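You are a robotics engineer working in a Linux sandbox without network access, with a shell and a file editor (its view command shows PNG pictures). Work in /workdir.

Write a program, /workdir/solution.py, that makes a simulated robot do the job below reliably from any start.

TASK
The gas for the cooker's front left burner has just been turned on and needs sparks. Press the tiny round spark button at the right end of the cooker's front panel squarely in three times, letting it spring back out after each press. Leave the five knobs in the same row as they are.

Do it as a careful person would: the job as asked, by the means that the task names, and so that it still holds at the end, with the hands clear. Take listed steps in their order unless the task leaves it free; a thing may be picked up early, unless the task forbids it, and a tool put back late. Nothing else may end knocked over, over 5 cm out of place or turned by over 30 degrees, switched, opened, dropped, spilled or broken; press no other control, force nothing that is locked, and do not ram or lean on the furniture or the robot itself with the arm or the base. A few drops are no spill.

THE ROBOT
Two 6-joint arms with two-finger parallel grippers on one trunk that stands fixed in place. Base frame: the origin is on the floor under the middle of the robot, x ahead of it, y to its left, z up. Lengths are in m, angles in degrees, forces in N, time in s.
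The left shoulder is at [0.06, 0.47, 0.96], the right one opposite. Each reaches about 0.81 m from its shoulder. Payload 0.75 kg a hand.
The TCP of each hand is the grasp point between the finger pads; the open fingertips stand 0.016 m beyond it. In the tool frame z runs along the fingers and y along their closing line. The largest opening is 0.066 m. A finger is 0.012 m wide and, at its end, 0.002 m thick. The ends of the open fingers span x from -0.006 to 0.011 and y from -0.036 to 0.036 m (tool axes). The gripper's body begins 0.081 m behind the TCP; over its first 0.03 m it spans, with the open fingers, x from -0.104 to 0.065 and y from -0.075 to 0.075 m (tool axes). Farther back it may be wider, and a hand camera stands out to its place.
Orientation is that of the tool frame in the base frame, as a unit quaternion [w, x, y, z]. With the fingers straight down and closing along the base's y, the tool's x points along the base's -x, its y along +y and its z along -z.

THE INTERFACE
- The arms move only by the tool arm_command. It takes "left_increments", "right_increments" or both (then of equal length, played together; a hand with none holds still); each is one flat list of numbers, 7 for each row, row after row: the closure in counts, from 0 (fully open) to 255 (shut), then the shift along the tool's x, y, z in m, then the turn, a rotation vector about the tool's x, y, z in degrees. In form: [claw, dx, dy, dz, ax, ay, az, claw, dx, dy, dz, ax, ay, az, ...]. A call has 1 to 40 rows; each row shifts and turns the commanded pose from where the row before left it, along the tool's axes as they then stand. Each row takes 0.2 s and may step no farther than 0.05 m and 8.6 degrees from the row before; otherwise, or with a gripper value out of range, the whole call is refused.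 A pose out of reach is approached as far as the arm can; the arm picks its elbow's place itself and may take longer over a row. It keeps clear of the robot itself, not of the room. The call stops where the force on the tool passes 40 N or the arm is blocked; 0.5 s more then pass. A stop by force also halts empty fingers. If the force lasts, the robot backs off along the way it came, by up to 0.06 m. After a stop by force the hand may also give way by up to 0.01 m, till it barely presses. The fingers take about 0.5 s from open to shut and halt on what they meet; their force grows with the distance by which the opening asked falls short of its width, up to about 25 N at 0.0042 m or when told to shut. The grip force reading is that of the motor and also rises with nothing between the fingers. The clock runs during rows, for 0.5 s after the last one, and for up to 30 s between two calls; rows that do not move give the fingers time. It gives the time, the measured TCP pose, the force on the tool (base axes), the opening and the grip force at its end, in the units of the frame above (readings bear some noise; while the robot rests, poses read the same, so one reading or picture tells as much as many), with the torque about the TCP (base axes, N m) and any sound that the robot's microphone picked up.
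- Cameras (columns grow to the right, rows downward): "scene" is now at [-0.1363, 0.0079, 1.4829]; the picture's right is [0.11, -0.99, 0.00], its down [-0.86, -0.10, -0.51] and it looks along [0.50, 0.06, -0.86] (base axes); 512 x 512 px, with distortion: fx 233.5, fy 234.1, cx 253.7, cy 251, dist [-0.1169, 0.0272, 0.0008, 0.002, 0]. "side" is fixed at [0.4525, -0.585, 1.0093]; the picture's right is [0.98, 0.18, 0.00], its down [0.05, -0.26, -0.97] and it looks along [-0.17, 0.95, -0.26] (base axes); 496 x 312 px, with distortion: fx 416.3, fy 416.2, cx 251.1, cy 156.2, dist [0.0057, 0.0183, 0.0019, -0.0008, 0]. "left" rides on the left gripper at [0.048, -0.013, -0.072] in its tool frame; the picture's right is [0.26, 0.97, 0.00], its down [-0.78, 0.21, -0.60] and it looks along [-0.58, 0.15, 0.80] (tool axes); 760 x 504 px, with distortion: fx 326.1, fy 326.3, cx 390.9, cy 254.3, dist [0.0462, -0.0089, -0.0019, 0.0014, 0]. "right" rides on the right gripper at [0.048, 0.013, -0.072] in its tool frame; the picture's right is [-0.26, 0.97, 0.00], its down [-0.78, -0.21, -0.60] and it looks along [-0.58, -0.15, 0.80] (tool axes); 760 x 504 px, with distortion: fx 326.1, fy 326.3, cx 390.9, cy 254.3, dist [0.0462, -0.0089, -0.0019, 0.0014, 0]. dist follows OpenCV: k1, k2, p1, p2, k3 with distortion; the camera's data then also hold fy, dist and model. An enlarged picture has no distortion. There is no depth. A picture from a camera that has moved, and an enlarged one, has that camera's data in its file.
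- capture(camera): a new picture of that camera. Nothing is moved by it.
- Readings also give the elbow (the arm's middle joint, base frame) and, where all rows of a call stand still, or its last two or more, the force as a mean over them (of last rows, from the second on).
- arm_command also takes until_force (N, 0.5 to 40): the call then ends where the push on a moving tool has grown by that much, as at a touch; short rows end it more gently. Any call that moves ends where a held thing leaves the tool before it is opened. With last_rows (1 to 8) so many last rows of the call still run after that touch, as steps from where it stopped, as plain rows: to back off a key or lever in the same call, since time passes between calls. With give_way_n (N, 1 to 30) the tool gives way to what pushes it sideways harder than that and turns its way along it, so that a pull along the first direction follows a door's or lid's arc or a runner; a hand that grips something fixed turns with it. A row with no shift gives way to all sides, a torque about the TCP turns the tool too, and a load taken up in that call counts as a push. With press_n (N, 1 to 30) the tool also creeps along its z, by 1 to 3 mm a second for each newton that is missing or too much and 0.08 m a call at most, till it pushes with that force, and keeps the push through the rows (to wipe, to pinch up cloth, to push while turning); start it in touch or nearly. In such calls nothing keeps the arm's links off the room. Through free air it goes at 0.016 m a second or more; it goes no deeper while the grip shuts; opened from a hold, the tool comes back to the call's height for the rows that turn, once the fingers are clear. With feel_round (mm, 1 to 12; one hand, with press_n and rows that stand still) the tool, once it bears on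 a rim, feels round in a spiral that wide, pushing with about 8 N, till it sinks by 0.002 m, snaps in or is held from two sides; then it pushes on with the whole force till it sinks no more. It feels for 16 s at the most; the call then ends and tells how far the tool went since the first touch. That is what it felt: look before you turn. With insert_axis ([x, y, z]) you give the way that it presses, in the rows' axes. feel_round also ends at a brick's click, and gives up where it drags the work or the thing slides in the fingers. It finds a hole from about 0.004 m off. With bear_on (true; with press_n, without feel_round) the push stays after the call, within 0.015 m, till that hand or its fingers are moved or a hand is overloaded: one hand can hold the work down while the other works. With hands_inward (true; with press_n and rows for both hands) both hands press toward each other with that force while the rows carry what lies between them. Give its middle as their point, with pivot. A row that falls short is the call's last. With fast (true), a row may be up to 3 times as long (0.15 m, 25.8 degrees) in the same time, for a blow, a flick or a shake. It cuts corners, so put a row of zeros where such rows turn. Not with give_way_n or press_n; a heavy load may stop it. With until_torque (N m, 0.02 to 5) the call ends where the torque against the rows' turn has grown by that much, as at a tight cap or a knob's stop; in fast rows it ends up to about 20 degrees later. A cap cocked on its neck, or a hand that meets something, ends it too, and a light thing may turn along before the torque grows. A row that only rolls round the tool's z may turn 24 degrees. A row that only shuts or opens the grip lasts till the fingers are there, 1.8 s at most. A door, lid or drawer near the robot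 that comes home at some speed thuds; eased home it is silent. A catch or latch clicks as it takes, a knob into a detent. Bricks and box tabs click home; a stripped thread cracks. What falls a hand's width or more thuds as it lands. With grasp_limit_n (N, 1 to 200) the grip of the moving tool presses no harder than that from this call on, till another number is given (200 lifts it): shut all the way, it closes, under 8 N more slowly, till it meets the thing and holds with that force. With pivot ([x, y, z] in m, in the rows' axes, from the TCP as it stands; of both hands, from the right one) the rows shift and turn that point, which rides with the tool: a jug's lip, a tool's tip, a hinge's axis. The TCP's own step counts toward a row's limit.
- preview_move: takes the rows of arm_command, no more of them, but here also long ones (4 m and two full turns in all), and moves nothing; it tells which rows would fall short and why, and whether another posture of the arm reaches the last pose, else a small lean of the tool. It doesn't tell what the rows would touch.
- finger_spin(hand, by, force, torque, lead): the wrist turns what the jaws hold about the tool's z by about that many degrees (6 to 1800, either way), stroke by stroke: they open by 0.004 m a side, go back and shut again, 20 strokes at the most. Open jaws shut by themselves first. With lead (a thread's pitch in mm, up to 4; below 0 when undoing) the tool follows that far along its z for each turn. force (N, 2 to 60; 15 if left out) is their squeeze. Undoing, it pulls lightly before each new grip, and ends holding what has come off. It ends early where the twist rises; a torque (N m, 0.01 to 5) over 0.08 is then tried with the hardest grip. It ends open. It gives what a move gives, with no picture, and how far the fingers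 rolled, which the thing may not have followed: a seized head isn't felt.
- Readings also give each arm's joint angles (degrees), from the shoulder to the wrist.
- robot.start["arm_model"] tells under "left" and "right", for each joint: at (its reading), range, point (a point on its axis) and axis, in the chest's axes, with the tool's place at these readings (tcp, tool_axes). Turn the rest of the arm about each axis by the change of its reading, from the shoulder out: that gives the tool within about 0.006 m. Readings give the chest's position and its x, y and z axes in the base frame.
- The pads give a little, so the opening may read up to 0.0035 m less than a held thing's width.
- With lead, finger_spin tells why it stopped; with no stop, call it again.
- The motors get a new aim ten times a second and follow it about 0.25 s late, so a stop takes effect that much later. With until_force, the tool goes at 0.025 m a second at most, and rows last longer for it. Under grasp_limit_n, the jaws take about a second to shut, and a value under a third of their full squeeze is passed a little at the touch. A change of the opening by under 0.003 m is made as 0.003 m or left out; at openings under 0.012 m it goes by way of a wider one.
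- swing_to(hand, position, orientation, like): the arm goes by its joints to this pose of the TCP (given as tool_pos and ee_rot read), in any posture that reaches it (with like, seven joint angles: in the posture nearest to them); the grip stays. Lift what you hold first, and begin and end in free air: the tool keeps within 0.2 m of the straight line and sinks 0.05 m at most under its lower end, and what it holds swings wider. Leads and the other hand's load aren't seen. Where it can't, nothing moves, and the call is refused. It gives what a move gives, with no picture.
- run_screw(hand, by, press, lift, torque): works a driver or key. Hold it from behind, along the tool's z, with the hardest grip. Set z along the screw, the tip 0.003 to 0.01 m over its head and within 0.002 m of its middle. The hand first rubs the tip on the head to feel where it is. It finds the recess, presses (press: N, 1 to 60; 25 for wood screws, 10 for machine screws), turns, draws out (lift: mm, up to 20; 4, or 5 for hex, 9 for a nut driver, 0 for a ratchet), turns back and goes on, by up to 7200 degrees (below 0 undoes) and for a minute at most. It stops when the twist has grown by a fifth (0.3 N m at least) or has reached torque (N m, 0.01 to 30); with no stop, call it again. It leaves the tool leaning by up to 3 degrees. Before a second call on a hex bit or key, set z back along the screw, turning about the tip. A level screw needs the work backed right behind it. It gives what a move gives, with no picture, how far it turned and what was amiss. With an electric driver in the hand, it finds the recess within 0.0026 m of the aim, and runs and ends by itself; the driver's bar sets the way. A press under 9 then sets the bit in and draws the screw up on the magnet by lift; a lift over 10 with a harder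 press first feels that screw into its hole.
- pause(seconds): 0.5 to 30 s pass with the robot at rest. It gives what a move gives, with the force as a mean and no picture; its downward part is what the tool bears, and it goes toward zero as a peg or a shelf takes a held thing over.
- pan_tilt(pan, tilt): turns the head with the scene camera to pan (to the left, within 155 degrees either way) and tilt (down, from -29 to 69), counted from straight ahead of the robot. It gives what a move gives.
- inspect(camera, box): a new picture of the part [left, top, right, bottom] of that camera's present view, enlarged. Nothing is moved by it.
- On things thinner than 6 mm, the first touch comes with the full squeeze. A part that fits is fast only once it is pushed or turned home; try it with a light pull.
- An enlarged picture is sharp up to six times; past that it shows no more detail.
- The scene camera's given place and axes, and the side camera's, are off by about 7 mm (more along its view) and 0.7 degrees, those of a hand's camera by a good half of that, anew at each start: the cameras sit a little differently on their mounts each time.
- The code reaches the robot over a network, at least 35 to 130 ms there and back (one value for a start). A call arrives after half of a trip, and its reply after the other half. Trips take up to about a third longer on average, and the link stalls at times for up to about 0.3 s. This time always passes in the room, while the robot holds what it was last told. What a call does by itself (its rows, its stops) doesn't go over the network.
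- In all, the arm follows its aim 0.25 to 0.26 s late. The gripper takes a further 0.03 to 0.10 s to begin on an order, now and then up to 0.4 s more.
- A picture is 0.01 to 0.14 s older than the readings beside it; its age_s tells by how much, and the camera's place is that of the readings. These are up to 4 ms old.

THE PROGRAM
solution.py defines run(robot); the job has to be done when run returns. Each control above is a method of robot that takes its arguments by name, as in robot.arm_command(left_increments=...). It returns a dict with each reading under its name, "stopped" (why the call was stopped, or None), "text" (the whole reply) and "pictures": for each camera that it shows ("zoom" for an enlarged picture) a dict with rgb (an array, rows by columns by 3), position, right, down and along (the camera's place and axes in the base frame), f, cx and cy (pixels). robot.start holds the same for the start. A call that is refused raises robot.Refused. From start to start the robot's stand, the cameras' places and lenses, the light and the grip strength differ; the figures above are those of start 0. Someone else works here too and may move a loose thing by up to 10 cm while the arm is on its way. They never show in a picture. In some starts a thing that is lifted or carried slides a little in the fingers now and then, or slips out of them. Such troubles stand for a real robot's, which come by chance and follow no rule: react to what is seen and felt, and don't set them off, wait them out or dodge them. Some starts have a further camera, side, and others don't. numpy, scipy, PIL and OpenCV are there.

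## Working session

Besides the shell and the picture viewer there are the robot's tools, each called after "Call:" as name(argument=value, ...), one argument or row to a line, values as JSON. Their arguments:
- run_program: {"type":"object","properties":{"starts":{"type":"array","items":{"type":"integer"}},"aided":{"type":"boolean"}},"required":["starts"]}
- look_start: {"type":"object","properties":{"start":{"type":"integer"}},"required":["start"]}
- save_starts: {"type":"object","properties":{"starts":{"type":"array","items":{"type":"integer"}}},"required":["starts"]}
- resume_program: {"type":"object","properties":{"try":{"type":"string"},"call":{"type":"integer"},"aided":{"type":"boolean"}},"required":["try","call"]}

Start 0 reads:
time_s: 0.0
left_tool_pos: [0.4429, 0.1888, 0.8518]
left_ee_rot: [-0.005, 0.001, 1.0, 0.004]
left_wrist_force: [1.6, 0.2, 0.3]
left_torque: [0.03, 0.02, -0.02]
left_width: 0.066
left_grip_force: 0.0
left_joint angles: [36.3, 31.7, 0.0, 84.5, 0.0, 64.6, 36.1]
left_elbow: [0.2278, 0.3469, 1.1839]
right_tool_pos: [0.3441, -0.0769, 0.8718]
right_ee_rot: [-0.005, -0.001, 1.0, -0.006]
right_wrist_force: [-0.6, 0.5, 0.8]
right_torque: [0.04, -0.01, 0.0]
right_width: 0.066
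right_grip_force: 0.0
right_joint angles: [54.1, 32.1, 0.0, 79.7, 0.1, 69.2, 54.0]
right_elbow: [0.183, -0.3001, 1.1828]
chest position: [-0.0001, -0.0001, 0.9599]
chest axes: [[1.0, 0.0, 0.0], [0.0, 1.0, 0.0], [0.0, 0.0, 1.0]]
head pan, tilt: [6.4, 59.7]
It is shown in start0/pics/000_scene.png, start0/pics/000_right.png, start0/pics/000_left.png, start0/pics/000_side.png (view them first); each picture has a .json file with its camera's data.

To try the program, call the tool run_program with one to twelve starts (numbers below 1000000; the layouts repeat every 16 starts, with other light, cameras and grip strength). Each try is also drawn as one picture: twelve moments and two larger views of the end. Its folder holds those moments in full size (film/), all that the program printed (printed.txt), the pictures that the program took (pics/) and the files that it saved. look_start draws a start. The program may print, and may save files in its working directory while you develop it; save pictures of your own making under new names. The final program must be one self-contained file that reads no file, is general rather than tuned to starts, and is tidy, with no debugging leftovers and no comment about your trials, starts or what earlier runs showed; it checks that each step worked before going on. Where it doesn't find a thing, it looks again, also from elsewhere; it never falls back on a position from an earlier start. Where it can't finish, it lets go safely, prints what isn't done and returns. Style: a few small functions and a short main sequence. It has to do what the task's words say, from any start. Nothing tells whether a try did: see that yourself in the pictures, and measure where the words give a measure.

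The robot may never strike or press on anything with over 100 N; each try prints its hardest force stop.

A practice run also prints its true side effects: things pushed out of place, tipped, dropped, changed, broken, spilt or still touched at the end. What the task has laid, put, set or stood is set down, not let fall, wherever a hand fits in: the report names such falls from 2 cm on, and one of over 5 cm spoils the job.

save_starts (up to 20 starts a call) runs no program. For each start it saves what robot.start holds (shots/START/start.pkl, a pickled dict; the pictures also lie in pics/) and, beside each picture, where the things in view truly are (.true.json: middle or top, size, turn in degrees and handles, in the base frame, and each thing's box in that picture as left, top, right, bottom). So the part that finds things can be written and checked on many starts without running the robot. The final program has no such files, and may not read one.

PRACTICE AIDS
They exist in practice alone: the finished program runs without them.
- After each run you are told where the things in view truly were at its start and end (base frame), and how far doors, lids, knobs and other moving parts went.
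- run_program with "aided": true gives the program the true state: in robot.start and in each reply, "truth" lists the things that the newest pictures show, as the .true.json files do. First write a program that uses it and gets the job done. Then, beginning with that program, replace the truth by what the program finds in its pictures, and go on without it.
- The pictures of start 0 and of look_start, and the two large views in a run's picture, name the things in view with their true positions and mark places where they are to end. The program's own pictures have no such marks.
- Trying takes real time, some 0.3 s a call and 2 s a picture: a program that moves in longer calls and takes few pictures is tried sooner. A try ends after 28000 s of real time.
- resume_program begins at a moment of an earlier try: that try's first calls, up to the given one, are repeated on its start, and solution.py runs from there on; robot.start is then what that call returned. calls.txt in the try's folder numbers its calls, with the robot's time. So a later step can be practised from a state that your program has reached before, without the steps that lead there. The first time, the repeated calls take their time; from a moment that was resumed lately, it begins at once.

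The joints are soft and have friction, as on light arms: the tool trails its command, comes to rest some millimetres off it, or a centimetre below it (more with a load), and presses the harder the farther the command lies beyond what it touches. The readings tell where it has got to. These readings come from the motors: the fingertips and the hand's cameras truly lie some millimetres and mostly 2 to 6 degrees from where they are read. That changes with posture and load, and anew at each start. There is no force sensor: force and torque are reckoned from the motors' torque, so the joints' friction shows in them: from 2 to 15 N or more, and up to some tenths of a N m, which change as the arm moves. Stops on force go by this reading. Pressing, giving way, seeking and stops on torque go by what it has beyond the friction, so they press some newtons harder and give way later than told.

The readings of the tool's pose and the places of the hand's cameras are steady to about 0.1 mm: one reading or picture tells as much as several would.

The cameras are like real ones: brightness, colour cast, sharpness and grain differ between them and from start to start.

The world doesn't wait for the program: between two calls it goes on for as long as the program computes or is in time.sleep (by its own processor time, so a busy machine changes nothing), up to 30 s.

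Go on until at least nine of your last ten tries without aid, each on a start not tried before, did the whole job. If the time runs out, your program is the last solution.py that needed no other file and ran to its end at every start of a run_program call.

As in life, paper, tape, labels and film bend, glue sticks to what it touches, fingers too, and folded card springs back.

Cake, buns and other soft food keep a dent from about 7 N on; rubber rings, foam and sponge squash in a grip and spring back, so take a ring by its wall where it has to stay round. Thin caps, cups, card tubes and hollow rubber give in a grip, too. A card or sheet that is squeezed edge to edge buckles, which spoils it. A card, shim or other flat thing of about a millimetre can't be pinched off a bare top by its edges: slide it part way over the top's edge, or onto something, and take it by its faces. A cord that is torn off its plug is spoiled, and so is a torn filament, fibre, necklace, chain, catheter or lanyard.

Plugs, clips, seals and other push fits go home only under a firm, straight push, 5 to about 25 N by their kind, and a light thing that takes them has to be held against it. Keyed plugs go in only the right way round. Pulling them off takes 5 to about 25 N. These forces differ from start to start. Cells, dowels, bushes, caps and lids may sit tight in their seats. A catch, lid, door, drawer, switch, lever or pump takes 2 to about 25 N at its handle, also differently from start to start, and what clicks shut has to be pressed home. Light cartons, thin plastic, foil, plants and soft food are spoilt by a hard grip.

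```bash
cd /workdir; ls -laR . | head -60; cat start0/pics/*.json
```

```text
.:
total 16
drwxr-xr-x  4 agent agent 4096 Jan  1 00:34 .
drwxr-xr-x 22 root  root  4096 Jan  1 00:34 ..
drwxr-xr-x  2 agent agent 4096 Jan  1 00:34 pics
drwxr-xr-x  3 agent agent 4096 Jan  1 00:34 start0

./pics:
total 8
drwxr-xr-x 2 agent agent 4096 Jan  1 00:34 .
drwxr-xr-x 4 agent agent 4096 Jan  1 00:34 ..

./start0:
total 12
drwxr-xr-x 3 agent agent 4096 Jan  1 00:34 .
drwxr-xr-x 4 agent agent 4096 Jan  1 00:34 ..
drwxr-xr-x 2 agent agent 4096 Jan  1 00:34 pics

./start0/pics:
total 1436
drwxr-xr-x 2 agent agent   4096 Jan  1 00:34 .
drwxr-xr-x 3 agent agent   4096 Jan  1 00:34 ..
-rw-r--r-- 1 agent agent    275 Jan  1  1970 000_left.json
-rw-r--r-- 1 agent agent 408539 Jan  1  1970 000_left.png
-rw-r--r-- 1 agent agent    278 Jan  1  1970 000_right.json
-rw-r--r-- 1 agent agent 468243 Jan  1  1970 000_right.png
-rw-r--r-- 1 agent agent    275 Jan  1  1970 000_scene.json
-rw-r--r-- 1 agent agent 350062 Jan  1  1970 000_scene.png
-rw-r--r-- 1 agent agent    272 Jan  1  1970 000_side.json
-rw-r--r-- 1 agent agent 211903 Jan  1  1970 000_side.png
{"position": [0.396, 0.1759, 0.9246], "right": [-0.2536, 0.9673, 0.0114], "down": [0.7819, 0.198, 0.5911], "along": [0.5695, 0.1589, -0.8065], "f": 326.1, "cx": 390.9, "cy": 254.3, "fy": 326.3, "dist": [0.0462, -0.0089, -0.0019, 0.0014, 0], "model": "radial", "age_s": 0.106}{"position": [0.296, -0.0638, 0.9445], "right": [0.2564, 0.9665, -0.0129], "down": [0.7811, -0.1993, 0.5918], "along": [0.5694, -0.1617, -0.806], "f": 326.1, "cx": 390.9, "cy": 254.3, "fy": 326.3, "dist": [0.0462, -0.0089, -0.0019, 0.0014, 0], "model": "radial", "age_s": 0.101}{"position": [-0.1363, 0.0079, 1.4829], "right": [0.1114, -0.9938, 0.0], "down": [-0.8576, -0.0961, -0.5052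], "along": [0.5021, 0.0563, -0.863], "f": 233.5, "cx": 253.7, "cy": 251.0, "fy": 234.1, "dist": [-0.1169, 0.0272, 0.0008, 0.002, 0], "model": "radial", "age_s": 0.122}{"position": [0.4525, -0.585, 1.0093], "right": [0.9841, 0.1775, 0.0], "down": [0.046, -0.2552, -0.9658], "along": [-0.1714, 0.9504, -0.2594], "f": 416.3, "cx": 251.1, "cy": 156.2, "fy": 416.2, "dist": [0.0057, 0.0183, 0.0019, -0.0008, 0], "model": "radial", "age_s": 0.1}
```

View /workdir/start0/pics/000_scene.png

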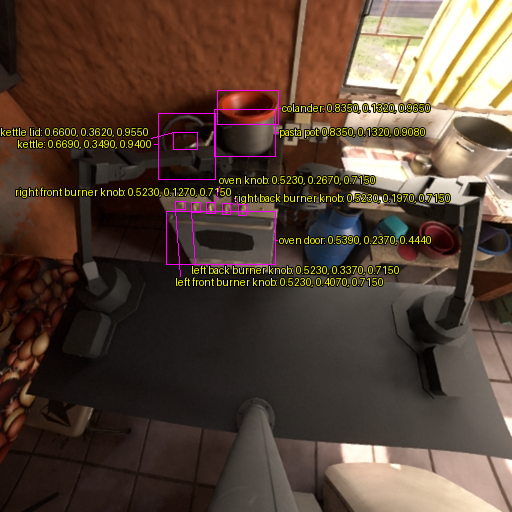

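View /workdir/start0/pics/000_right.png

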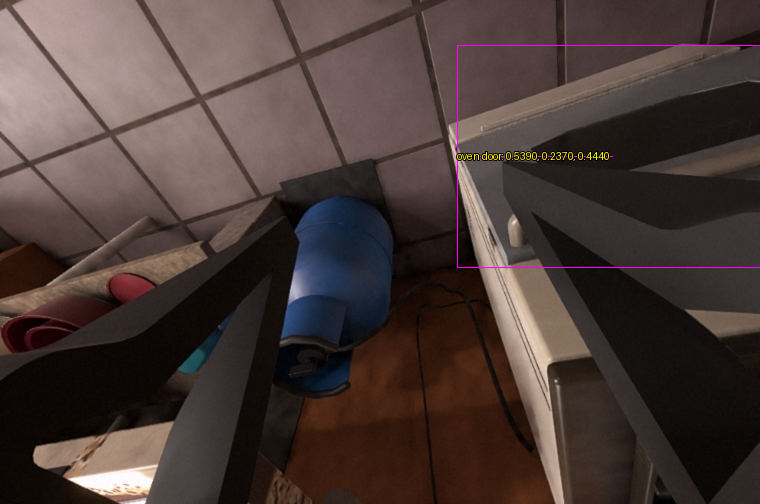

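View /workdir/start0/pics/000_left.png

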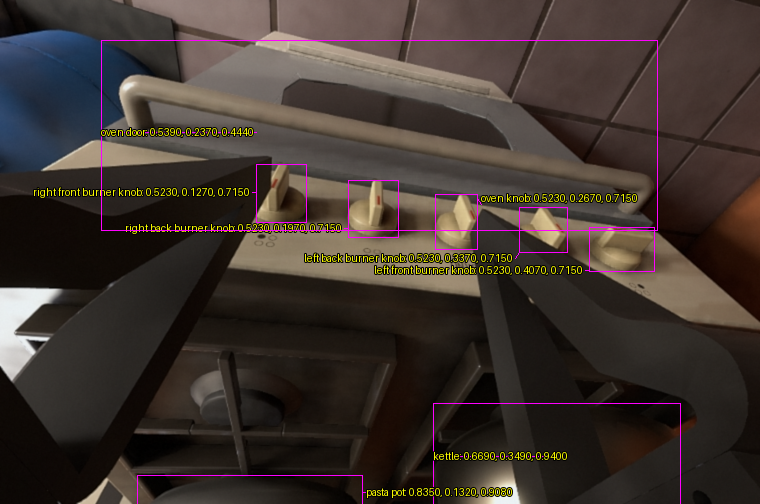

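View /workdir/start0/pics/000_side.png

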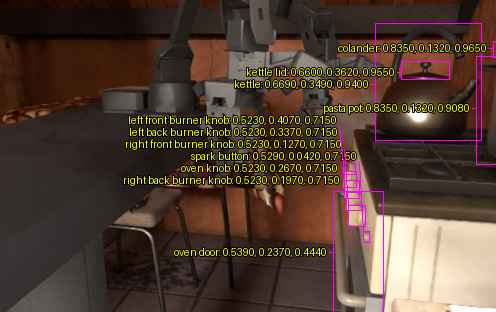

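Call:
save_starts(
  starts=[0,1,2,3,4,5,6,7,8,9,10,11,12,13,14,15],
)

```text
shots/0: start.pkl, pics/000_scene.true.json, pics/000_right.true.json, pics/000_left.true.json, pics/000_side.true.json
shots/1: start.pkl, pics/000_scene.true.json, pics/000_right.true.json, pics/000_left.true.json, pics/000_side.true.json
shots/2: start.pkl, pics/000_scene.true.json, pics/000_right.true.json, pics/000_left.true.json, pics/000_side.true.json
shots/3: start.pkl, pics/000_scene.true.json, pics/000_right.true.json, pics/000_left.true.json, pics/000_side.true.json
shots/4: start.pkl, pics/000_scene.true.json, pics/000_right.true.json, pics/000_left.true.json, pics/000_side.true.json
shots/5: start.pkl, pics/000_scene.true.json, pics/000_right.true.json, pics/000_left.true.json, pics/000_side.true.json
shots/6: start.pkl, pics/000_scene.true.json, pics/000_right.true.json, pics/000_left.true.json, pics/000_side.true.json
shots/7: start.pkl, pics/000_scene.true.json, pics/000_right.true.json, pics/000_left.true.json, pics/000_side.true.json
shots/8: start.pkl, pics/000_scene.true.json, pics/000_right.true.json, pics/000_left.true.json, pics/000_side.true.json
shots/9: start.pkl, pics/000_scene.true.json, pics/000_right.true.json, pics/000_left.true.json, pics/000_side.true.json
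shots/10: start.pkl, pics/000_scene.true.json, pics/000_right.true.json, pics/000_left.true.json, pics/000_side.true.json
shots/11: start.pkl, pics/000_scene.true.json, pics/000_right.true.json, pics/000_left.true.json, pics/000_side.true.json
shots/12: start.pkl, pics/000_scene.true.json, pics/000_right.true.json, pics/000_left.true.json, pics/000_side.true.json
shots/13: start.pkl, pics/000_scene.true.json, pics/000_right.true.json, pics/000_left.true.json, pics/000_side.true.json
shots/14: start.pkl, pics/000_scene.true.json, pics/000_right.true.json, pics/000_left.true.json, pics/000_side.true.json
shots/15: start.pkl, pics/000_scene.true.json, pics/000_right.true.json, pics/000_left.true.json, pics/000_side.true.json
```

```bash
cd /workdir; ls shots/0 shots/0/pics; cat shots/0/pics/000_side.true.json; echo; python3 -c "
import pickle, json, numpy as np,glob
np.set_printoptions(precision=4,suppress=True)
s=pickle.load(open('shots/0/start.pkl','rb'))
for k,v in s.items():
    if k=='pictures':
        for c,p in v.items(): print(c,{a:(b if a!='rgb' else b.shape) for a,b in p.items()})
    else: print(k,v)
for i in range(16):
    s=pickle.load(open(f'shots/{i}/start.pkl','rb'))
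    T={}
    for f in glob.glob(f'shots/{i}/pics/*.true.json'):
        d=json.load(open(f))
        for t in (d if isinstance(d,list) else d.get('things',[])):
            T[t['name']]=t
    print(i,s['left_tool_pos'],s['right_tool_pos'],[ (k,T[k].get('middle'),T[k].get('turn')) for k in T if k in('spark button','right front burner knob','left front burner knob')])
"; nproc; free -g; python3 -c "import cv2,scipy;print(cv2.__version__,scipy.__version__)"
```

```text
shots/0:
pics
start.pkl

shots/0/pics:
000_left.json
000_left.png
000_left.true.json
000_right.json
000_right.png
000_right.true.json
000_scene.json
000_scene.png
000_scene.true.json
000_side.json
000_side.png
000_side.true.json
{"time_s": 0.0, "things": [{"name": "spark button", "centre": [0.529, 0.042, 0.715], "handles": [[0.525, 0.042, 0.715]], "moves": "slides", "axis": [1.0, 0.0, 0.0], "now": -0.0, "shut_open": [0.0, 0.004], "box": [363, 231, 369, 242]}, {"name": "right back burner knob", "centre": [0.523, 0.197, 0.715], "handles": [[0.514, 0.197, 0.715]], "moves": "turns", "axis": [1.0, 0.0, 0.0], "pivot": [0.533, 0.197, 0.715], "now": 0.0, "shut_open": [0.0, 160.0], "box": [346, 192, 361, 210]}, {"name": "right front burner knob", "centre": [0.523, 0.127, 0.715], "handles": [[0.514, 0.127, 0.715]], "moves": "turns", "axis": [1.0, 0.0, 0.0], "pivot": [0.533, 0.127, 0.715], "now": 0.0, "shut_open": [0.0, 160.0], "box": [348, 205, 365, 226]}, {"name": "oven knob", "centre": [0.523, 0.267, 0.715], "handles": [[0.514, 0.267, 0.715]], "moves": "turns", "axis": [1.0, 0.0, 0.0], "pivot": [0.533, 0.267, 0.715], "now": 0.0, "shut_open": [0.0, 190.0], "box": [344, 180, 359, 198]}, {"name": "left back burner knob", "centre": [0.523, 0.337, 0.715], "handles": [[0.514, 0.337, 0.715]], "moves": "turns", "axis": [1.0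, 0.0, 0.0], "pivot": [0.533, 0.337, 0.715], "now": 0.0, "shut_open": [0.0, 160.0], "box": [344, 171, 356, 187]}, {"name": "left front burner knob", "centre": [0.523, 0.407, 0.715], "handles": [[0.514, 0.407, 0.715]], "moves": "turns", "axis": [1.0, 0.0, 0.0], "pivot": [0.533, 0.407, 0.715], "now": 90.0, "shut_open": [0.0, 160.0], "box": [343, 163, 355, 174]}, {"name": "kettle", "centre": [0.669, 0.349, 0.94], "size": [0.229, 0.175, 0.228], "yaw": 125.0, "tilt": 0, "foot_top_z": [0.826, 1.054], "handles": [[0.66, 0.362, 1.043]], "box": [375, 23, 481, 140]}, {"name": "kettle lid", "centre": [0.66, 0.362, 0.955], "size": [0.096, 0.096, 0.038], "yaw": 0.0, "tilt": 0, "foot_top_z": [0.936, 0.974], "handles": [[0.66, 0.362, 0.97]], "box": [401, 61, 449, 79]}, {"name": "pasta pot", "centre": [0.835, 0.132, 0.908], "size": [0.294, 0.224, 0.165], "yaw": 135.0, "tilt": 0, "foot_top_z": [0.826, 0.991], "handles": [[0.935, 0.032, 0.971], [0.735, 0.232, 0.971]], "box": [476, 56, 503, 164]}, {"name": "colander", "centre": [0.835, 0.132, 0.965], "size": [0.242, 0.242, 0.096], "yaw": 0.0, "tilt": 0, "foot_top_z": [0.917, 1.013], "box": [493, 41, 503, 57]}, {"name": "oven door", "centre": [0.539, 0.237, 0.444], "handles": [[0.497, 0.237, 0.628]], "moves": "turns", "axis": [0.0, -1.0, 0.0], "pivot": [0.549, 0.237, 0.232], "now": 0.0, "shut_open": [0.0, 88.0], "box": [333, 191, 383, 314]}]}
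stopped None
text time_s: 0.0
left_tool_pos: [0.4429, 0.1888, 0.8518]
left_ee_rot: [-0.005, 0.001, 1.0, 0.004]
left_wrist_force: [1.6, 0.2, 0.3]
left_torque: [0.03, 0.02, -0.02]
left_width: 0.066
left_grip_force: 0.0
left_joint angles: [36.3, 31.7, 0.0, 84.5, 0.0, 64.6, 36.1]
left_elbow: [0.2278, 0.3469, 1.1839]
right_tool_pos: [0.3441, -0.0769, 0.8718]
right_ee_rot: [-0.005, -0.001, 1.0, -0.006]
right_wrist_force: [-0.6, 0.5, 0.8]
right_torque: [0.04, -0.01, 0.0]
right_width: 0.066
right_grip_force: 0.0
right_joint angles: [54.1, 32.1, 0.0, 79.7, 0.1, 69.2, 54.0]
right_elbow: [0.183, -0.3001, 1.1828]
chest position: [-0.0001, -0.0001, 0.9599]
chest axes: [[1.0, 0.0, 0.0], [0.0, 1.0, 0.0], [0.0, 0.0, 1.0]]
head pan, tilt: [6.4, 59.7]
time_s 0.0
left_tool_pos [0.4429, 0.1888, 0.8518]
left_ee_rot [-0.005, 0.001, 1.0, 0.004]
left_wrist_force [1.6, 0.2, 0.3]
left_torque [0.03, 0.02, -0.02]
left_width 0.066
left_grip_force 0.0
left_joint angles [36.3, 31.7, 0.0, 84.5, 0.0, 64.6, 36.1]
left_elbow [0.2278, 0.3469, 1.1839]
right_tool_pos [0.3441, -0.0769, 0.8718]
right_ee_rot [-0.005, -0.001, 1.0, -0.006]
right_wrist_force [-0.6, 0.5, 0.8]
right_torque [0.04, -0.01, 0.0]
right_width 0.066
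right_grip_force 0.0
right_joint angles [54.1, 32.1, 0.0, 79.7, 0.1, 69.2, 54.0]
right_elbow [0.183, -0.3001, 1.1828]
chest position [-0.0001, -0.0001, 0.9599]
chest axes [[1.0, 0.0, 0.0], [0.0, 1.0, 0.0], [0.0, 0.0, 1.0]]
head pan, tilt [6.4, 59.7]
scene {'position': array([-0.1363,  0.0079,  1.4829]), 'right': array([ 0.1114, -0.9938,  0.    ]), 'down': array([-0.8576, -0.0961, -0.5052]), 'along': array([ 0.5021,  0.0563, -0.863 ]), 'f': 233.5, 'cx': 253.7, 'cy': 251.0, 'fy': 234.1, 'dist': array([-0.1169,  0.0272,  0.0008,  0.002 ,  0.    ]), 'model': 'radial', 'age_s': 0.122, 'rgb': (512, 512, 3)}
right {'position': array([ 0.296 , -0.0638,  0.9445]), 'right': array([ 0.2564,  0.9665, -0.0129]), 'down': array([ 0.7811, -0.1993,  0.5918]), 'along': array([ 0.5694, -0.1617, -0.806 ]), 'f': 326.1, 'cx': 390.9, 'cy': 254.3, 'fy': 326.3, 'dist': array([ 0.0462, -0.0089, -0.0019,  0.0014,  0.    ]), 'model': 'radial', 'age_s': 0.101, 'rgb': (504, 760, 3)}
left {'position': array([0.396 , 0.1759, 0.9246]), 'right': array([-0.2536,  0.9673,  0.0114]), 'down': array([0.7819, 0.198 , 0.5911]), 'along': array([ 0.5695,  0.1589, -0.8065]), 'f': 326.1, 'cx': 390.9, 'cy': 254.3, 'fy': 326.3, 'dist': array([ 0.0462, -0.0089, -0.0019,  0.0014,  0.    ]), 'model': 'radial', 'age_s': 0.106, 'rgb': (504, 760, 3)}
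side {'position': array([ 0.4525, -0.585 ,  1.0093]), 'right': array([0.9841, 0.1775, 0.    ]), 'down': array([ 0.046 , -0.2552, -0.9658]), 'along': array([-0.1714,  0.9504, -0.2594]), 'f': 416.3, 'cx': 251.1, 'cy': 156.2, 'fy': 416.2, 'dist': array([ 0.0057,  0.0183,  0.0019, -0.0008,  0.    ]), 'model': 'radial', 'age_s': 0.1, 'rgb': (312, 496, 3)}
arm_model {'left': {'at': [36.28, 31.73, 0.0, 84.46, 0.02, 64.6, 36.15], 'range': [[-175.0, 175.0], [-104.0, 70.0], [0.0, 0.0], [2.0, 178.0], [-175.0, 175.0], [-105.0, 126.0], [-175.0, 175.0]], 'point': [[0.06, 0.47, -0.0481], [0.06, 0.47, 0.0], [0.06, 0.47, 0.0], [0.228, 0.3467, 0.2238], [0.3727, 0.2405, 0.1356], [0.445, 0.1874, 0.0915], [0.4439, 0.1882, -0.0133]], 'axis': [[0.0, 0.0, -1.0], [0.5917, 0.8062, 0.0], [0.0, 0.0, 0.0], [0.5917, 0.8062, 0.0], [-0.7234, 0.531, 0.4413], [0.5916, 0.8062, -0.0003], [0.0112, -0.0078, 0.9999]], 'slides': [False, False, False, False, False, False, False], 'tcp': [0.4429, 0.1889, -0.1083], 'tool_axes': [[-0.9999, 0.0013, 0.0104], [0.0014, 1.0, 0.0078], [-0.0104, 0.0078, -0.9999]]}, 'right': {'at': [54.1, 32.05, 0.0, 79.69, 0.09, 69.19, 53.97], 'range': [[-175.0, 175.0], [-104.0, 70.0], [0.0, 0.0], [2.0, 178.0], [-175.0, 175.0], [-105.0, 126.0], [-175.0, 175.0]], 'point': [[0.06, -0.47, -0.048], [0.06, -0.47, 0.0], [0.06, -0.47, 0.0], [0.183, -0.3001, 0.2227], [0.2919, -0.1497, 0.1486], [0.3464, -0.0744, 0.1115], [0.3453, -0.0757, 0.0068]], 'axis': [[0.0, 0.0, 1.0], [-0.81, 0.5864, 0.0], [0.0, 0.0, 0.0], [-0.81, 0.5864, 0.0], [0.5447, 0.7524, -0.3704], [-0.8097, 0.5869, 0.0014], [-0.0107, -0.0124, -0.9999]], 'slides': [False, False, False, False, False, False, False], 'tcp': [0.3443, -0.0769, -0.0882], 'tool_axes': [[-1.0, -0.0009, 0.0099], [-0.001, 0.9999, -0.0124], [-0.0099, -0.0124, -0.9999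]]}}
0 [0.4429, 0.1888, 0.8518] [0.3441, -0.0769, 0.8718] [('spark button', None, None), ('right front burner knob', None, None), ('left front burner knob', None, None)]
1 [0.4116, 0.2021, 0.8829] [0.452, -0.2154, 0.9143] [('spark button', None, None), ('right front burner knob', None, None), ('left front burner knob', None, None)]
2 [0.3892, 0.2331, 0.9109] [0.4175, -0.1505, 0.8924] [('spark button', None, None), ('right front burner knob', None, None), ('left front burner knob', None, None)]
3 [0.3922, 0.1448, 0.9287] [0.4593, -0.2199, 0.8692] [('spark button', None, None), ('right front burner knob', None, None), ('left front burner knob', None, None)]
4 [0.4259, 0.2664, 0.9298] [0.4627, -0.1824, 0.8644] [('spark button', None, None), ('right front burner knob', None, None), ('left front burner knob', None, None)]
5 [0.4273, 0.1439, 0.8687] [0.4462, -0.1818, 0.8884] [('spark button', None, None), ('right front burner knob', None, None), ('left front burner knob', None, None)]
6 [0.4904, 0.2274, 0.8598] [0.4003, -0.1197, 0.9138] [('spark button', None, None), ('right front burner knob', None, None), ('left front burner knob', None, None)]
7 [0.4015, 0.114, 0.9154] [0.4316, -0.2984, 0.9483] [('spark button', None, None), ('right front burner knob', None, None), ('left front burner knob', None, None)]
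8 [0.391, 0.2406, 0.8461] [0.3853, -0.1605, 0.9019] [('spark button', None, None), ('right front burner knob', None, None), ('left front burner knob', None, None)]
9 [0.4334, 0.21, 0.8685] [0.4346, -0.2082, 0.9084] [('spark button', None, None), ('right front burner knob', None, None), ('left front burner knob', None, None)]
10 [0.4519, 0.2841, 0.8607] [0.2825, -0.0641, 0.9422] [('spark button', None, None), ('left front burner knob', None, None), ('right front burner knob', None, None)]
11 [0.443, 0.1192, 0.8552] [0.424, -0.2284, 0.9285] [('spark button', None, None), ('right front burner knob', None, None), ('left front burner knob', None, None)]
12 [0.4205, 0.2173, 0.9137] [0.3874, -0.1549, 0.8861] [('spark button', None, None), ('right front burner knob', None, None), ('left front burner knob', None, None)]
13 [0.2848, 0.0537, 0.9478] [0.4924, -0.3442, 0.9456] [('spark button', None, None), ('right front burner knob', None, None), ('left front burner knob', None, None)]
14 [0.4502, 0.1711, 0.8631] [0.4293, -0.2845, 0.861] [('spark button', None, None), ('left front burner knob', None, None), ('right front burner knob', None, None)]
15 [0.3391, 0.0995, 0.8496] [0.397, -0.2195, 0.9029] [('spark button', None, None), ('right front burner knob', None, None), ('left front burner knob', None, None)]
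2
               total        used        free      shared  buff/cache   available
Mem:               3           0           3           0           0           3
Swap:              0           0           0
4.12.0 1.16.1
```

```bash
cd /workdir; cat > info.py <<'E'
import pickle, json, numpy as np,glob,sys
from PIL import Image
def truth(i):
    T={}
    for f in glob.glob(f'shots/{i}/pics/*.true.json'):
        for t in json.load(open(f))['things']: T[t['name']]=t
    return T
if __name__=='__main__':
  for i in range(16):
    s=pickle.load(open(f'shots/{i}/start.pkl','rb'))
    T=truth(i)
    print(i,list(s['pictures']),s['head pan, tilt'],s['chest position'],[ (k[:12],T[k].get('centre'),T[k].get('axis')) for k in ('spark button','right front burner knob','left front burner knob','oven door') if k in T], T.get('oven door',{}).get('handles'),T.get('spark button',{}).get('handles'))
  for n in range(2):
    im=Image.new('RGB',(2048,1024))
    for j in range(8):
        im.paste(Image.open(f'shots/{n*8+j}/pics/000_scene.png'),((j%4)*512,(j//4)*512))
    im.save(f'pics/scenes{n}.png')
E
python3 info.py
```

```text
0 ['scene', 'right', 'left', 'side'] [6.4, 59.7] [-0.0001, -0.0001, 0.9599] [('spark button', [0.529, 0.042, 0.715], [1.0, 0.0, 0.0]), ('right front ', [0.523, 0.127, 0.715], [1.0, 0.0, 0.0]), ('left front b', [0.523, 0.407, 0.715], [1.0, 0.0, 0.0]), ('oven door', [0.539, 0.237, 0.444], [0.0, -1.0, 0.0])] [[0.497, 0.237, 0.628]] [[0.525, 0.042, 0.715]]
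1 ['scene', 'right', 'left', 'side'] [-8.8, 46.2] [-0.0001, 0.0001, 0.96] [('spark button', [0.479, -0.008, 0.715], [1.0, 0.0, 0.0]), ('right front ', [0.473, 0.077, 0.715], [1.0, 0.0, 0.0]), ('left front b', [0.473, 0.357, 0.715], [1.0, 0.0, 0.0]), ('oven door', [0.489, 0.187, 0.444], [0.0, -1.0, 0.0])] [[0.447, 0.187, 0.628]] [[0.475, -0.008, 0.715]]
2 ['scene', 'right', 'left', 'side'] [10.5, 64.1] [0.0001, -0.0001, 0.96] [('spark button', [0.479, 0.042, 0.715], [1.0, 0.0, 0.0]), ('right front ', [0.473, 0.127, 0.715], [1.0, 0.0, 0.0]), ('left front b', [0.473, 0.407, 0.715], [1.0, 0.0, 0.0])] None [[0.475, 0.042, 0.715]]
3 ['scene', 'right', 'left', 'side'] [-18.1, 50.8] [-0.0001, -0.0001, 0.96] [('spark button', [0.529, -0.058, 0.715], [1.0, 0.0, 0.0]), ('right front ', [0.523, 0.027, 0.715], [1.0, 0.0, 0.0]), ('left front b', [0.523, 0.307, 0.715], [1.0, 0.0, 0.0])] None [[0.525, -0.058, 0.715]]
4 ['scene', 'right', 'left', 'side'] [-1.1, 57.4] [-0.0001, -0.0, 0.96] [('spark button', [0.529, 0.042, 0.715], [1.0, 0.0, 0.0]), ('right front ', [0.523, 0.127, 0.715], [1.0, 0.0, 0.0]), ('left front b', [0.523, 0.407, 0.715], [1.0, 0.0, 0.0])] None [[0.525, 0.042, 0.715]]
5 ['scene', 'right', 'left', 'side'] [6.8, 60.3] [0.0, -0.0001, 0.96] [('spark button', [0.479, -0.008, 0.715], [1.0, 0.0, 0.0]), ('right front ', [0.473, 0.077, 0.715], [1.0, 0.0, 0.0]), ('left front b', [0.473, 0.357, 0.715], [1.0, 0.0, 0.0]), ('oven door', [0.489, 0.187, 0.444], [0.0, -1.0, 0.0])] [[0.447, 0.187, 0.628]] [[0.475, -0.008, 0.715]]
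6 ['scene', 'right', 'left', 'side'] [18.5, 60.6] [0.0, -0.0001, 0.9602] [('spark button', [0.479, 0.042, 0.715], [1.0, 0.0, 0.0]), ('right front ', [0.473, 0.127, 0.715], [1.0, 0.0, 0.0]), ('left front b', [0.473, 0.407, 0.715], [1.0, 0.0, 0.0]), ('oven door', [0.489, 0.237, 0.444], [0.0, -1.0, 0.0])] [[0.447, 0.237, 0.628]] [[0.475, 0.042, 0.715]]
7 ['scene', 'right', 'left', 'side'] [-22.3, 54.8] [-0.0, 0.0, 0.96] [('spark button', [0.529, -0.058, 0.715], [1.0, 0.0, 0.0]), ('right front ', [0.523, 0.027, 0.715], [1.0, 0.0, 0.0]), ('left front b', [0.523, 0.307, 0.715], [1.0, 0.0, 0.0])] None [[0.525, -0.058, 0.715]]
8 ['scene', 'right', 'left', 'side'] [2.2, 43.3] [-0.0001, -0.0001, 0.96] [('spark button', [0.529, 0.042, 0.715], [1.0, 0.0, 0.0]), ('right front ', [0.523, 0.127, 0.715], [1.0, 0.0, 0.0]), ('left front b', [0.523, 0.407, 0.715], [1.0, 0.0, 0.0]), ('oven door', [0.539, 0.237, 0.444], [0.0, -1.0, 0.0])] [[0.497, 0.237, 0.628]] [[0.525, 0.042, 0.715]]
9 ['scene', 'right', 'left', 'side'] [-16.8, 61.9] [-0.0002, 0.0, 0.9602] [('spark button', [0.479, -0.008, 0.715], [1.0, 0.0, 0.0]), ('right front ', [0.473, 0.077, 0.715], [1.0, 0.0, 0.0]), ('left front b', [0.473, 0.357, 0.715], [1.0, 0.0, 0.0]), ('oven door', [0.489, 0.187, 0.444], [0.0, -1.0, 0.0])] [[0.447, 0.187, 0.628]] [[0.475, -0.008, 0.715]]
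10 ['scene', 'right', 'left', 'side'] [-13.6, 65.7] [-0.0, -0.0, 0.9601] [('spark button', [0.479, 0.042, 0.715], [1.0, 0.0, 0.0]), ('right front ', [0.473, 0.127, 0.715], [1.0, 0.0, 0.0]), ('left front b', [0.473, 0.407, 0.715], [1.0, 0.0, 0.0]), ('oven door', [0.489, 0.237, 0.444], [0.0, -1.0, 0.0])] [[0.447, 0.237, 0.628]] [[0.475, 0.042, 0.715]]
11 ['scene', 'right', 'left', 'side'] [15.5, 48.9] [-0.0001, -0.0, 0.96] [('spark button', [0.529, -0.058, 0.715], [1.0, 0.0, 0.0]), ('right front ', [0.523, 0.027, 0.715], [1.0, 0.0, 0.0]), ('left front b', [0.523, 0.307, 0.715], [1.0, 0.0, 0.0]), ('oven door', [0.539, 0.137, 0.444], [0.0, -1.0, 0.0])] [[0.497, 0.137, 0.628]] [[0.525, -0.058, 0.715]]
12 ['scene', 'right', 'left', 'side'] [-12.6, 60.6] [-0.0002, -0.0001, 0.9599] [('spark button', [0.479, 0.042, 0.715], [1.0, 0.0, 0.0]), ('right front ', [0.473, 0.127, 0.715], [1.0, 0.0, 0.0]), ('left front b', [0.473, 0.407, 0.715], [1.0, 0.0, 0.0])] None [[0.475, 0.042, 0.715]]
13 ['scene', 'right', 'left', 'side'] [-1.0, 58.1] [-0.0001, -0.0001, 0.9601] [('spark button', [0.529, -0.058, 0.715], [1.0, 0.0, 0.0]), ('right front ', [0.523, 0.027, 0.715], [1.0, 0.0, 0.0]), ('left front b', [0.523, 0.307, 0.715], [1.0, 0.0, 0.0])] None [[0.525, -0.058, 0.715]]
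14 ['scene', 'right', 'left', 'side'] [15.3, 62.8] [0.0001, 0.0, 0.9598] [('spark button', [0.529, -0.058, 0.715], [1.0, 0.0, 0.0]), ('right front ', [0.523, 0.027, 0.715], [1.0, 0.0, 0.0]), ('left front b', [0.523, 0.307, 0.715], [1.0, 0.0, 0.0]), ('oven door', [0.539, 0.137, 0.444], [0.0, -1.0, 0.0])] [[0.497, 0.137, 0.628]] [[0.525, -0.058, 0.715]]
15 ['scene', 'right', 'left', 'side'] [12.0, 42.6] [0.0, 0.0, 0.9599] [('spark button', [0.529, -0.058, 0.715], [1.0, 0.0, 0.0]), ('right front ', [0.523, 0.027, 0.715], [1.0, 0.0, 0.0]), ('left front b', [0.523, 0.307, 0.715], [1.0, 0.0, 0.0])] None [[0.525, -0.058, 0.715]]
```

View /workdir/pics/scenes0.png

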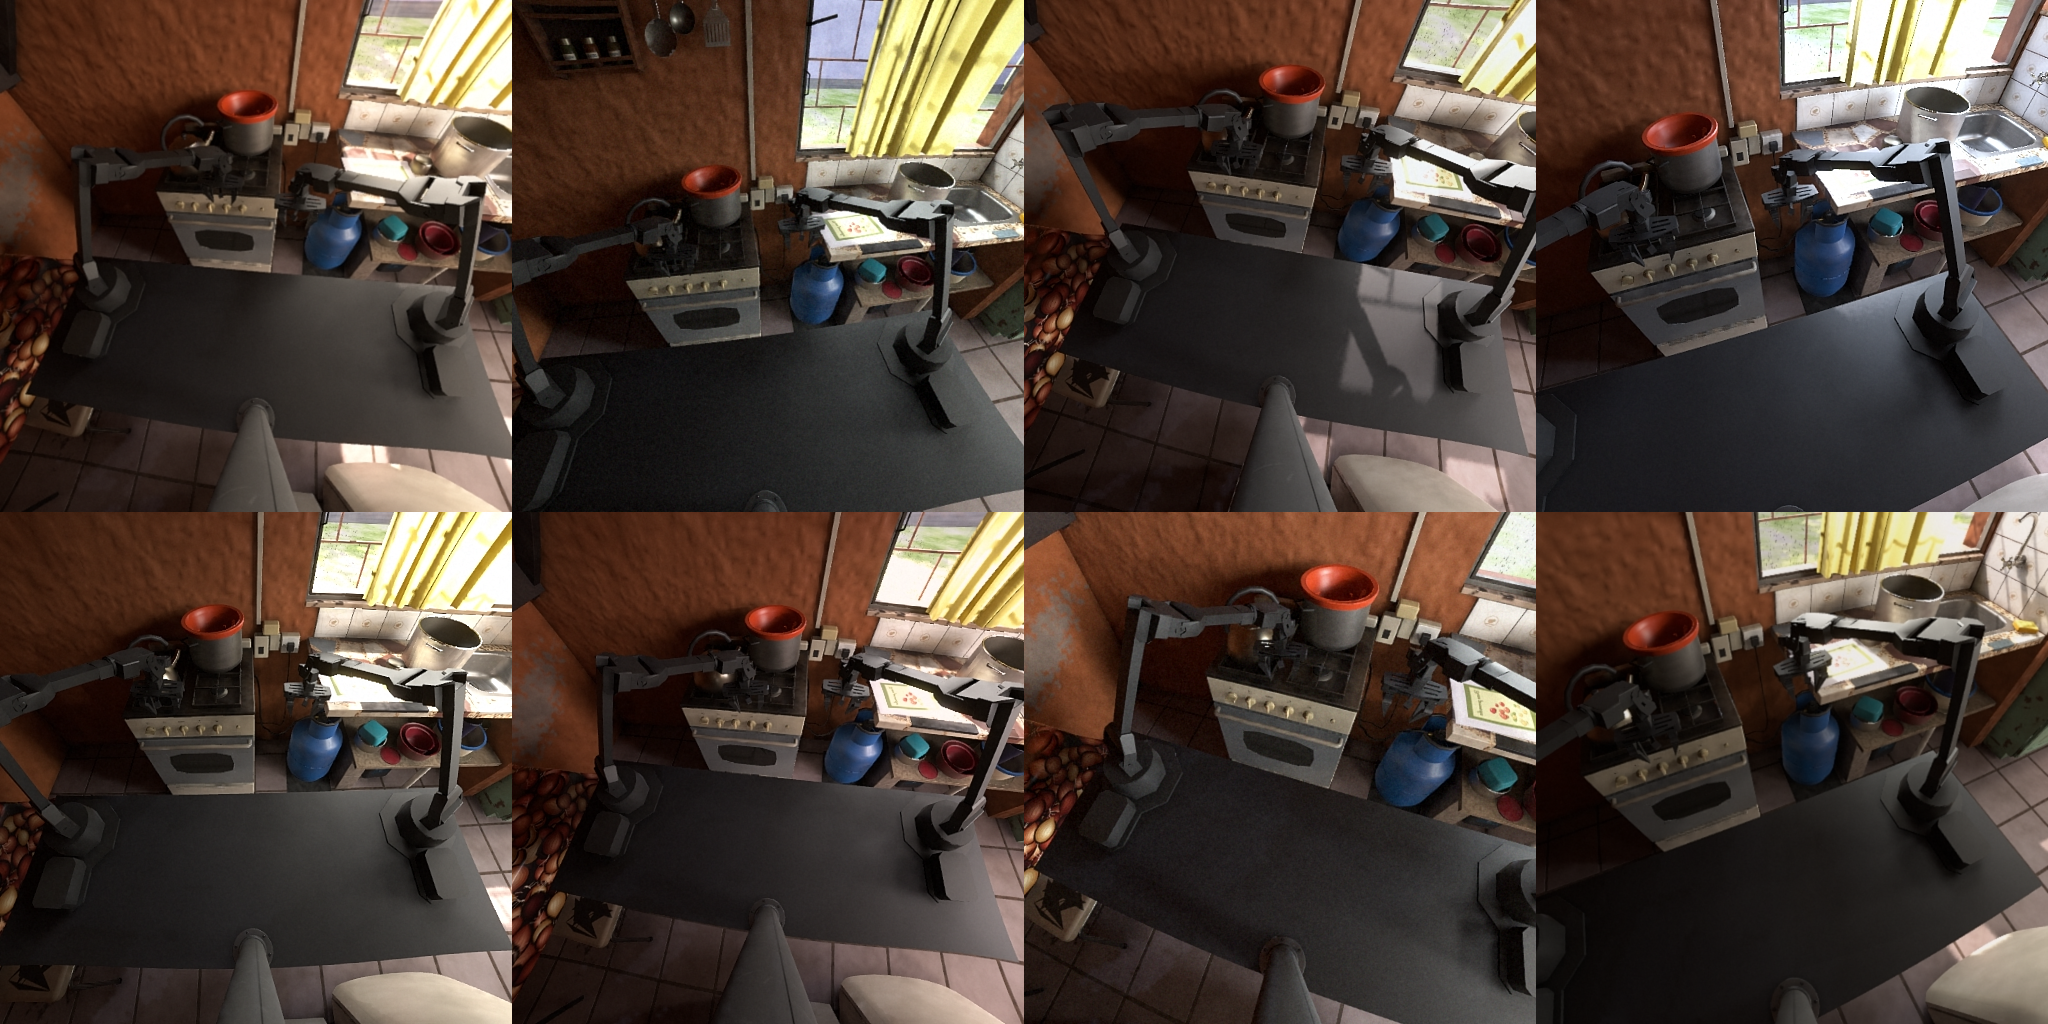

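View /workdir/pics/scenes1.png

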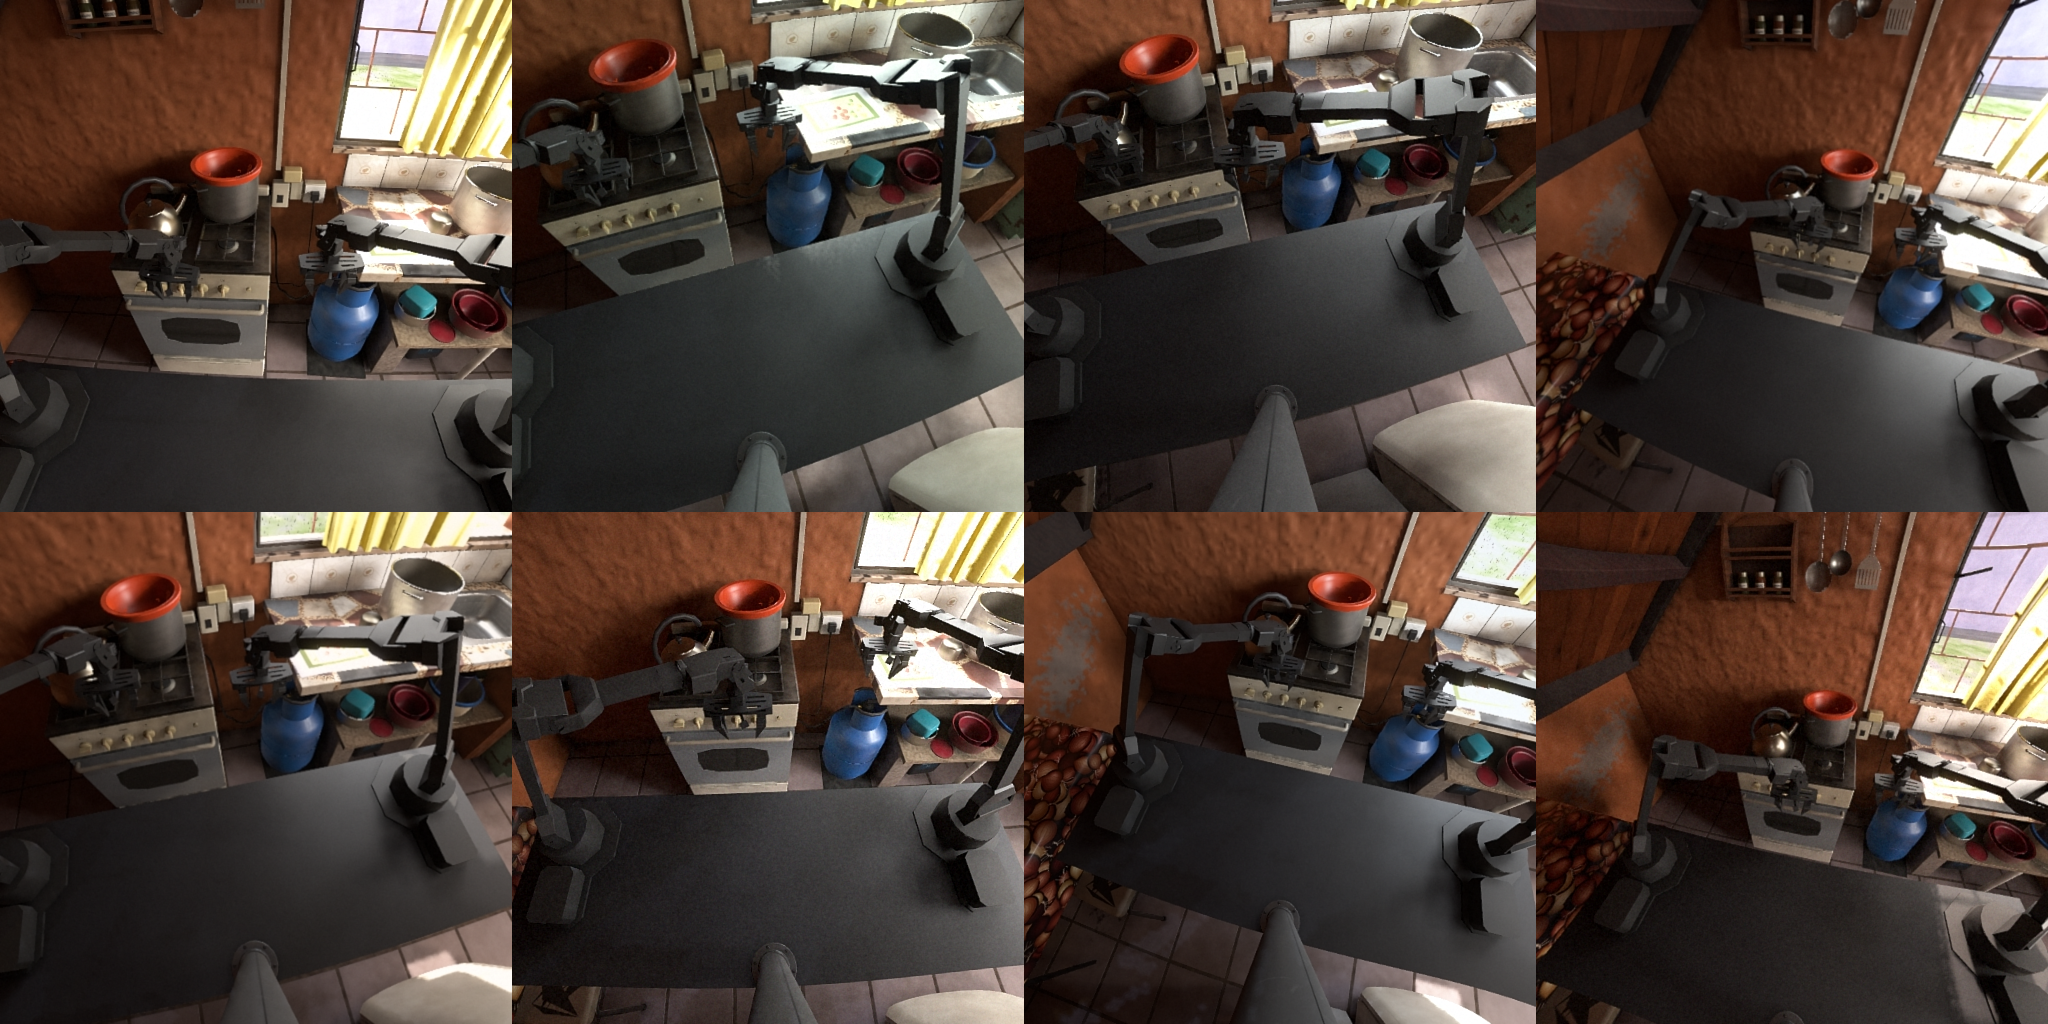

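```bash
cd /workdir; cat > geo.py <<'E'
import pickle, numpy as np, cv2
from PIL import Image
np.set_printoptions(precision=4,suppress=True)
def ray(p,uv):
    K=np.array([[p['f'],0,p['cx']],[0,p.get('fy',p['f']),p['cy']],[0,0,1.]])
    n=cv2.undistortPoints(np.array([[uv]],float),K,np.array(p.get('dist',np.zeros(5)),float))[0,0]
    return p['right']*n[0]+p['down']*n[1]+p['along']
if __name__=='__main__':
    s=pickle.load(open('shots/0/start.pkl','rb'))
    p=s['pictures']['scene']
    for z in (0.87,0.89,0.91):
        for uv in [(255,273),(380,283),(130,260),(255,435)]:
            r=ray(p,uv); print(z,uv,p['position']+r*(z-p['position'][2])/r[2])
    im=Image.new('RGB',(1984,1248))
    for j,i in enumerate([0,1,2,3]):
        im.paste(Image.open(f'shots/{i}/pics/000_side.png').resize((992,624)),((j%2)*992,(j//2)*624))
    im.save('pics/sides.png')
E
python3 geo.py
```

```text
0.87 (255, 273) [0.1478 0.036  0.87  ]
0.87 (380, 283) [ 0.1545 -0.3284  0.87  ]
0.87 (130, 260) [0.1461 0.4235 0.87  ]
0.87 (255, 435) [-0.241  -0.0059  0.87  ]
0.89 (255, 273) [0.1385 0.0351 0.89  ]
0.89 (380, 283) [ 0.145  -0.3174  0.89  ]
0.89 (130, 260) [0.1369 0.4099 0.89  ]
0.89 (255, 435) [-0.2375 -0.0055  0.89  ]
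0.91 (255, 273) [0.1293 0.0342 0.91  ]
0.91 (380, 283) [ 0.1355 -0.3065  0.91  ]
0.91 (130, 260) [0.1277 0.3964 0.91  ]
0.91 (255, 435) [-0.2341 -0.005   0.91  ]
```

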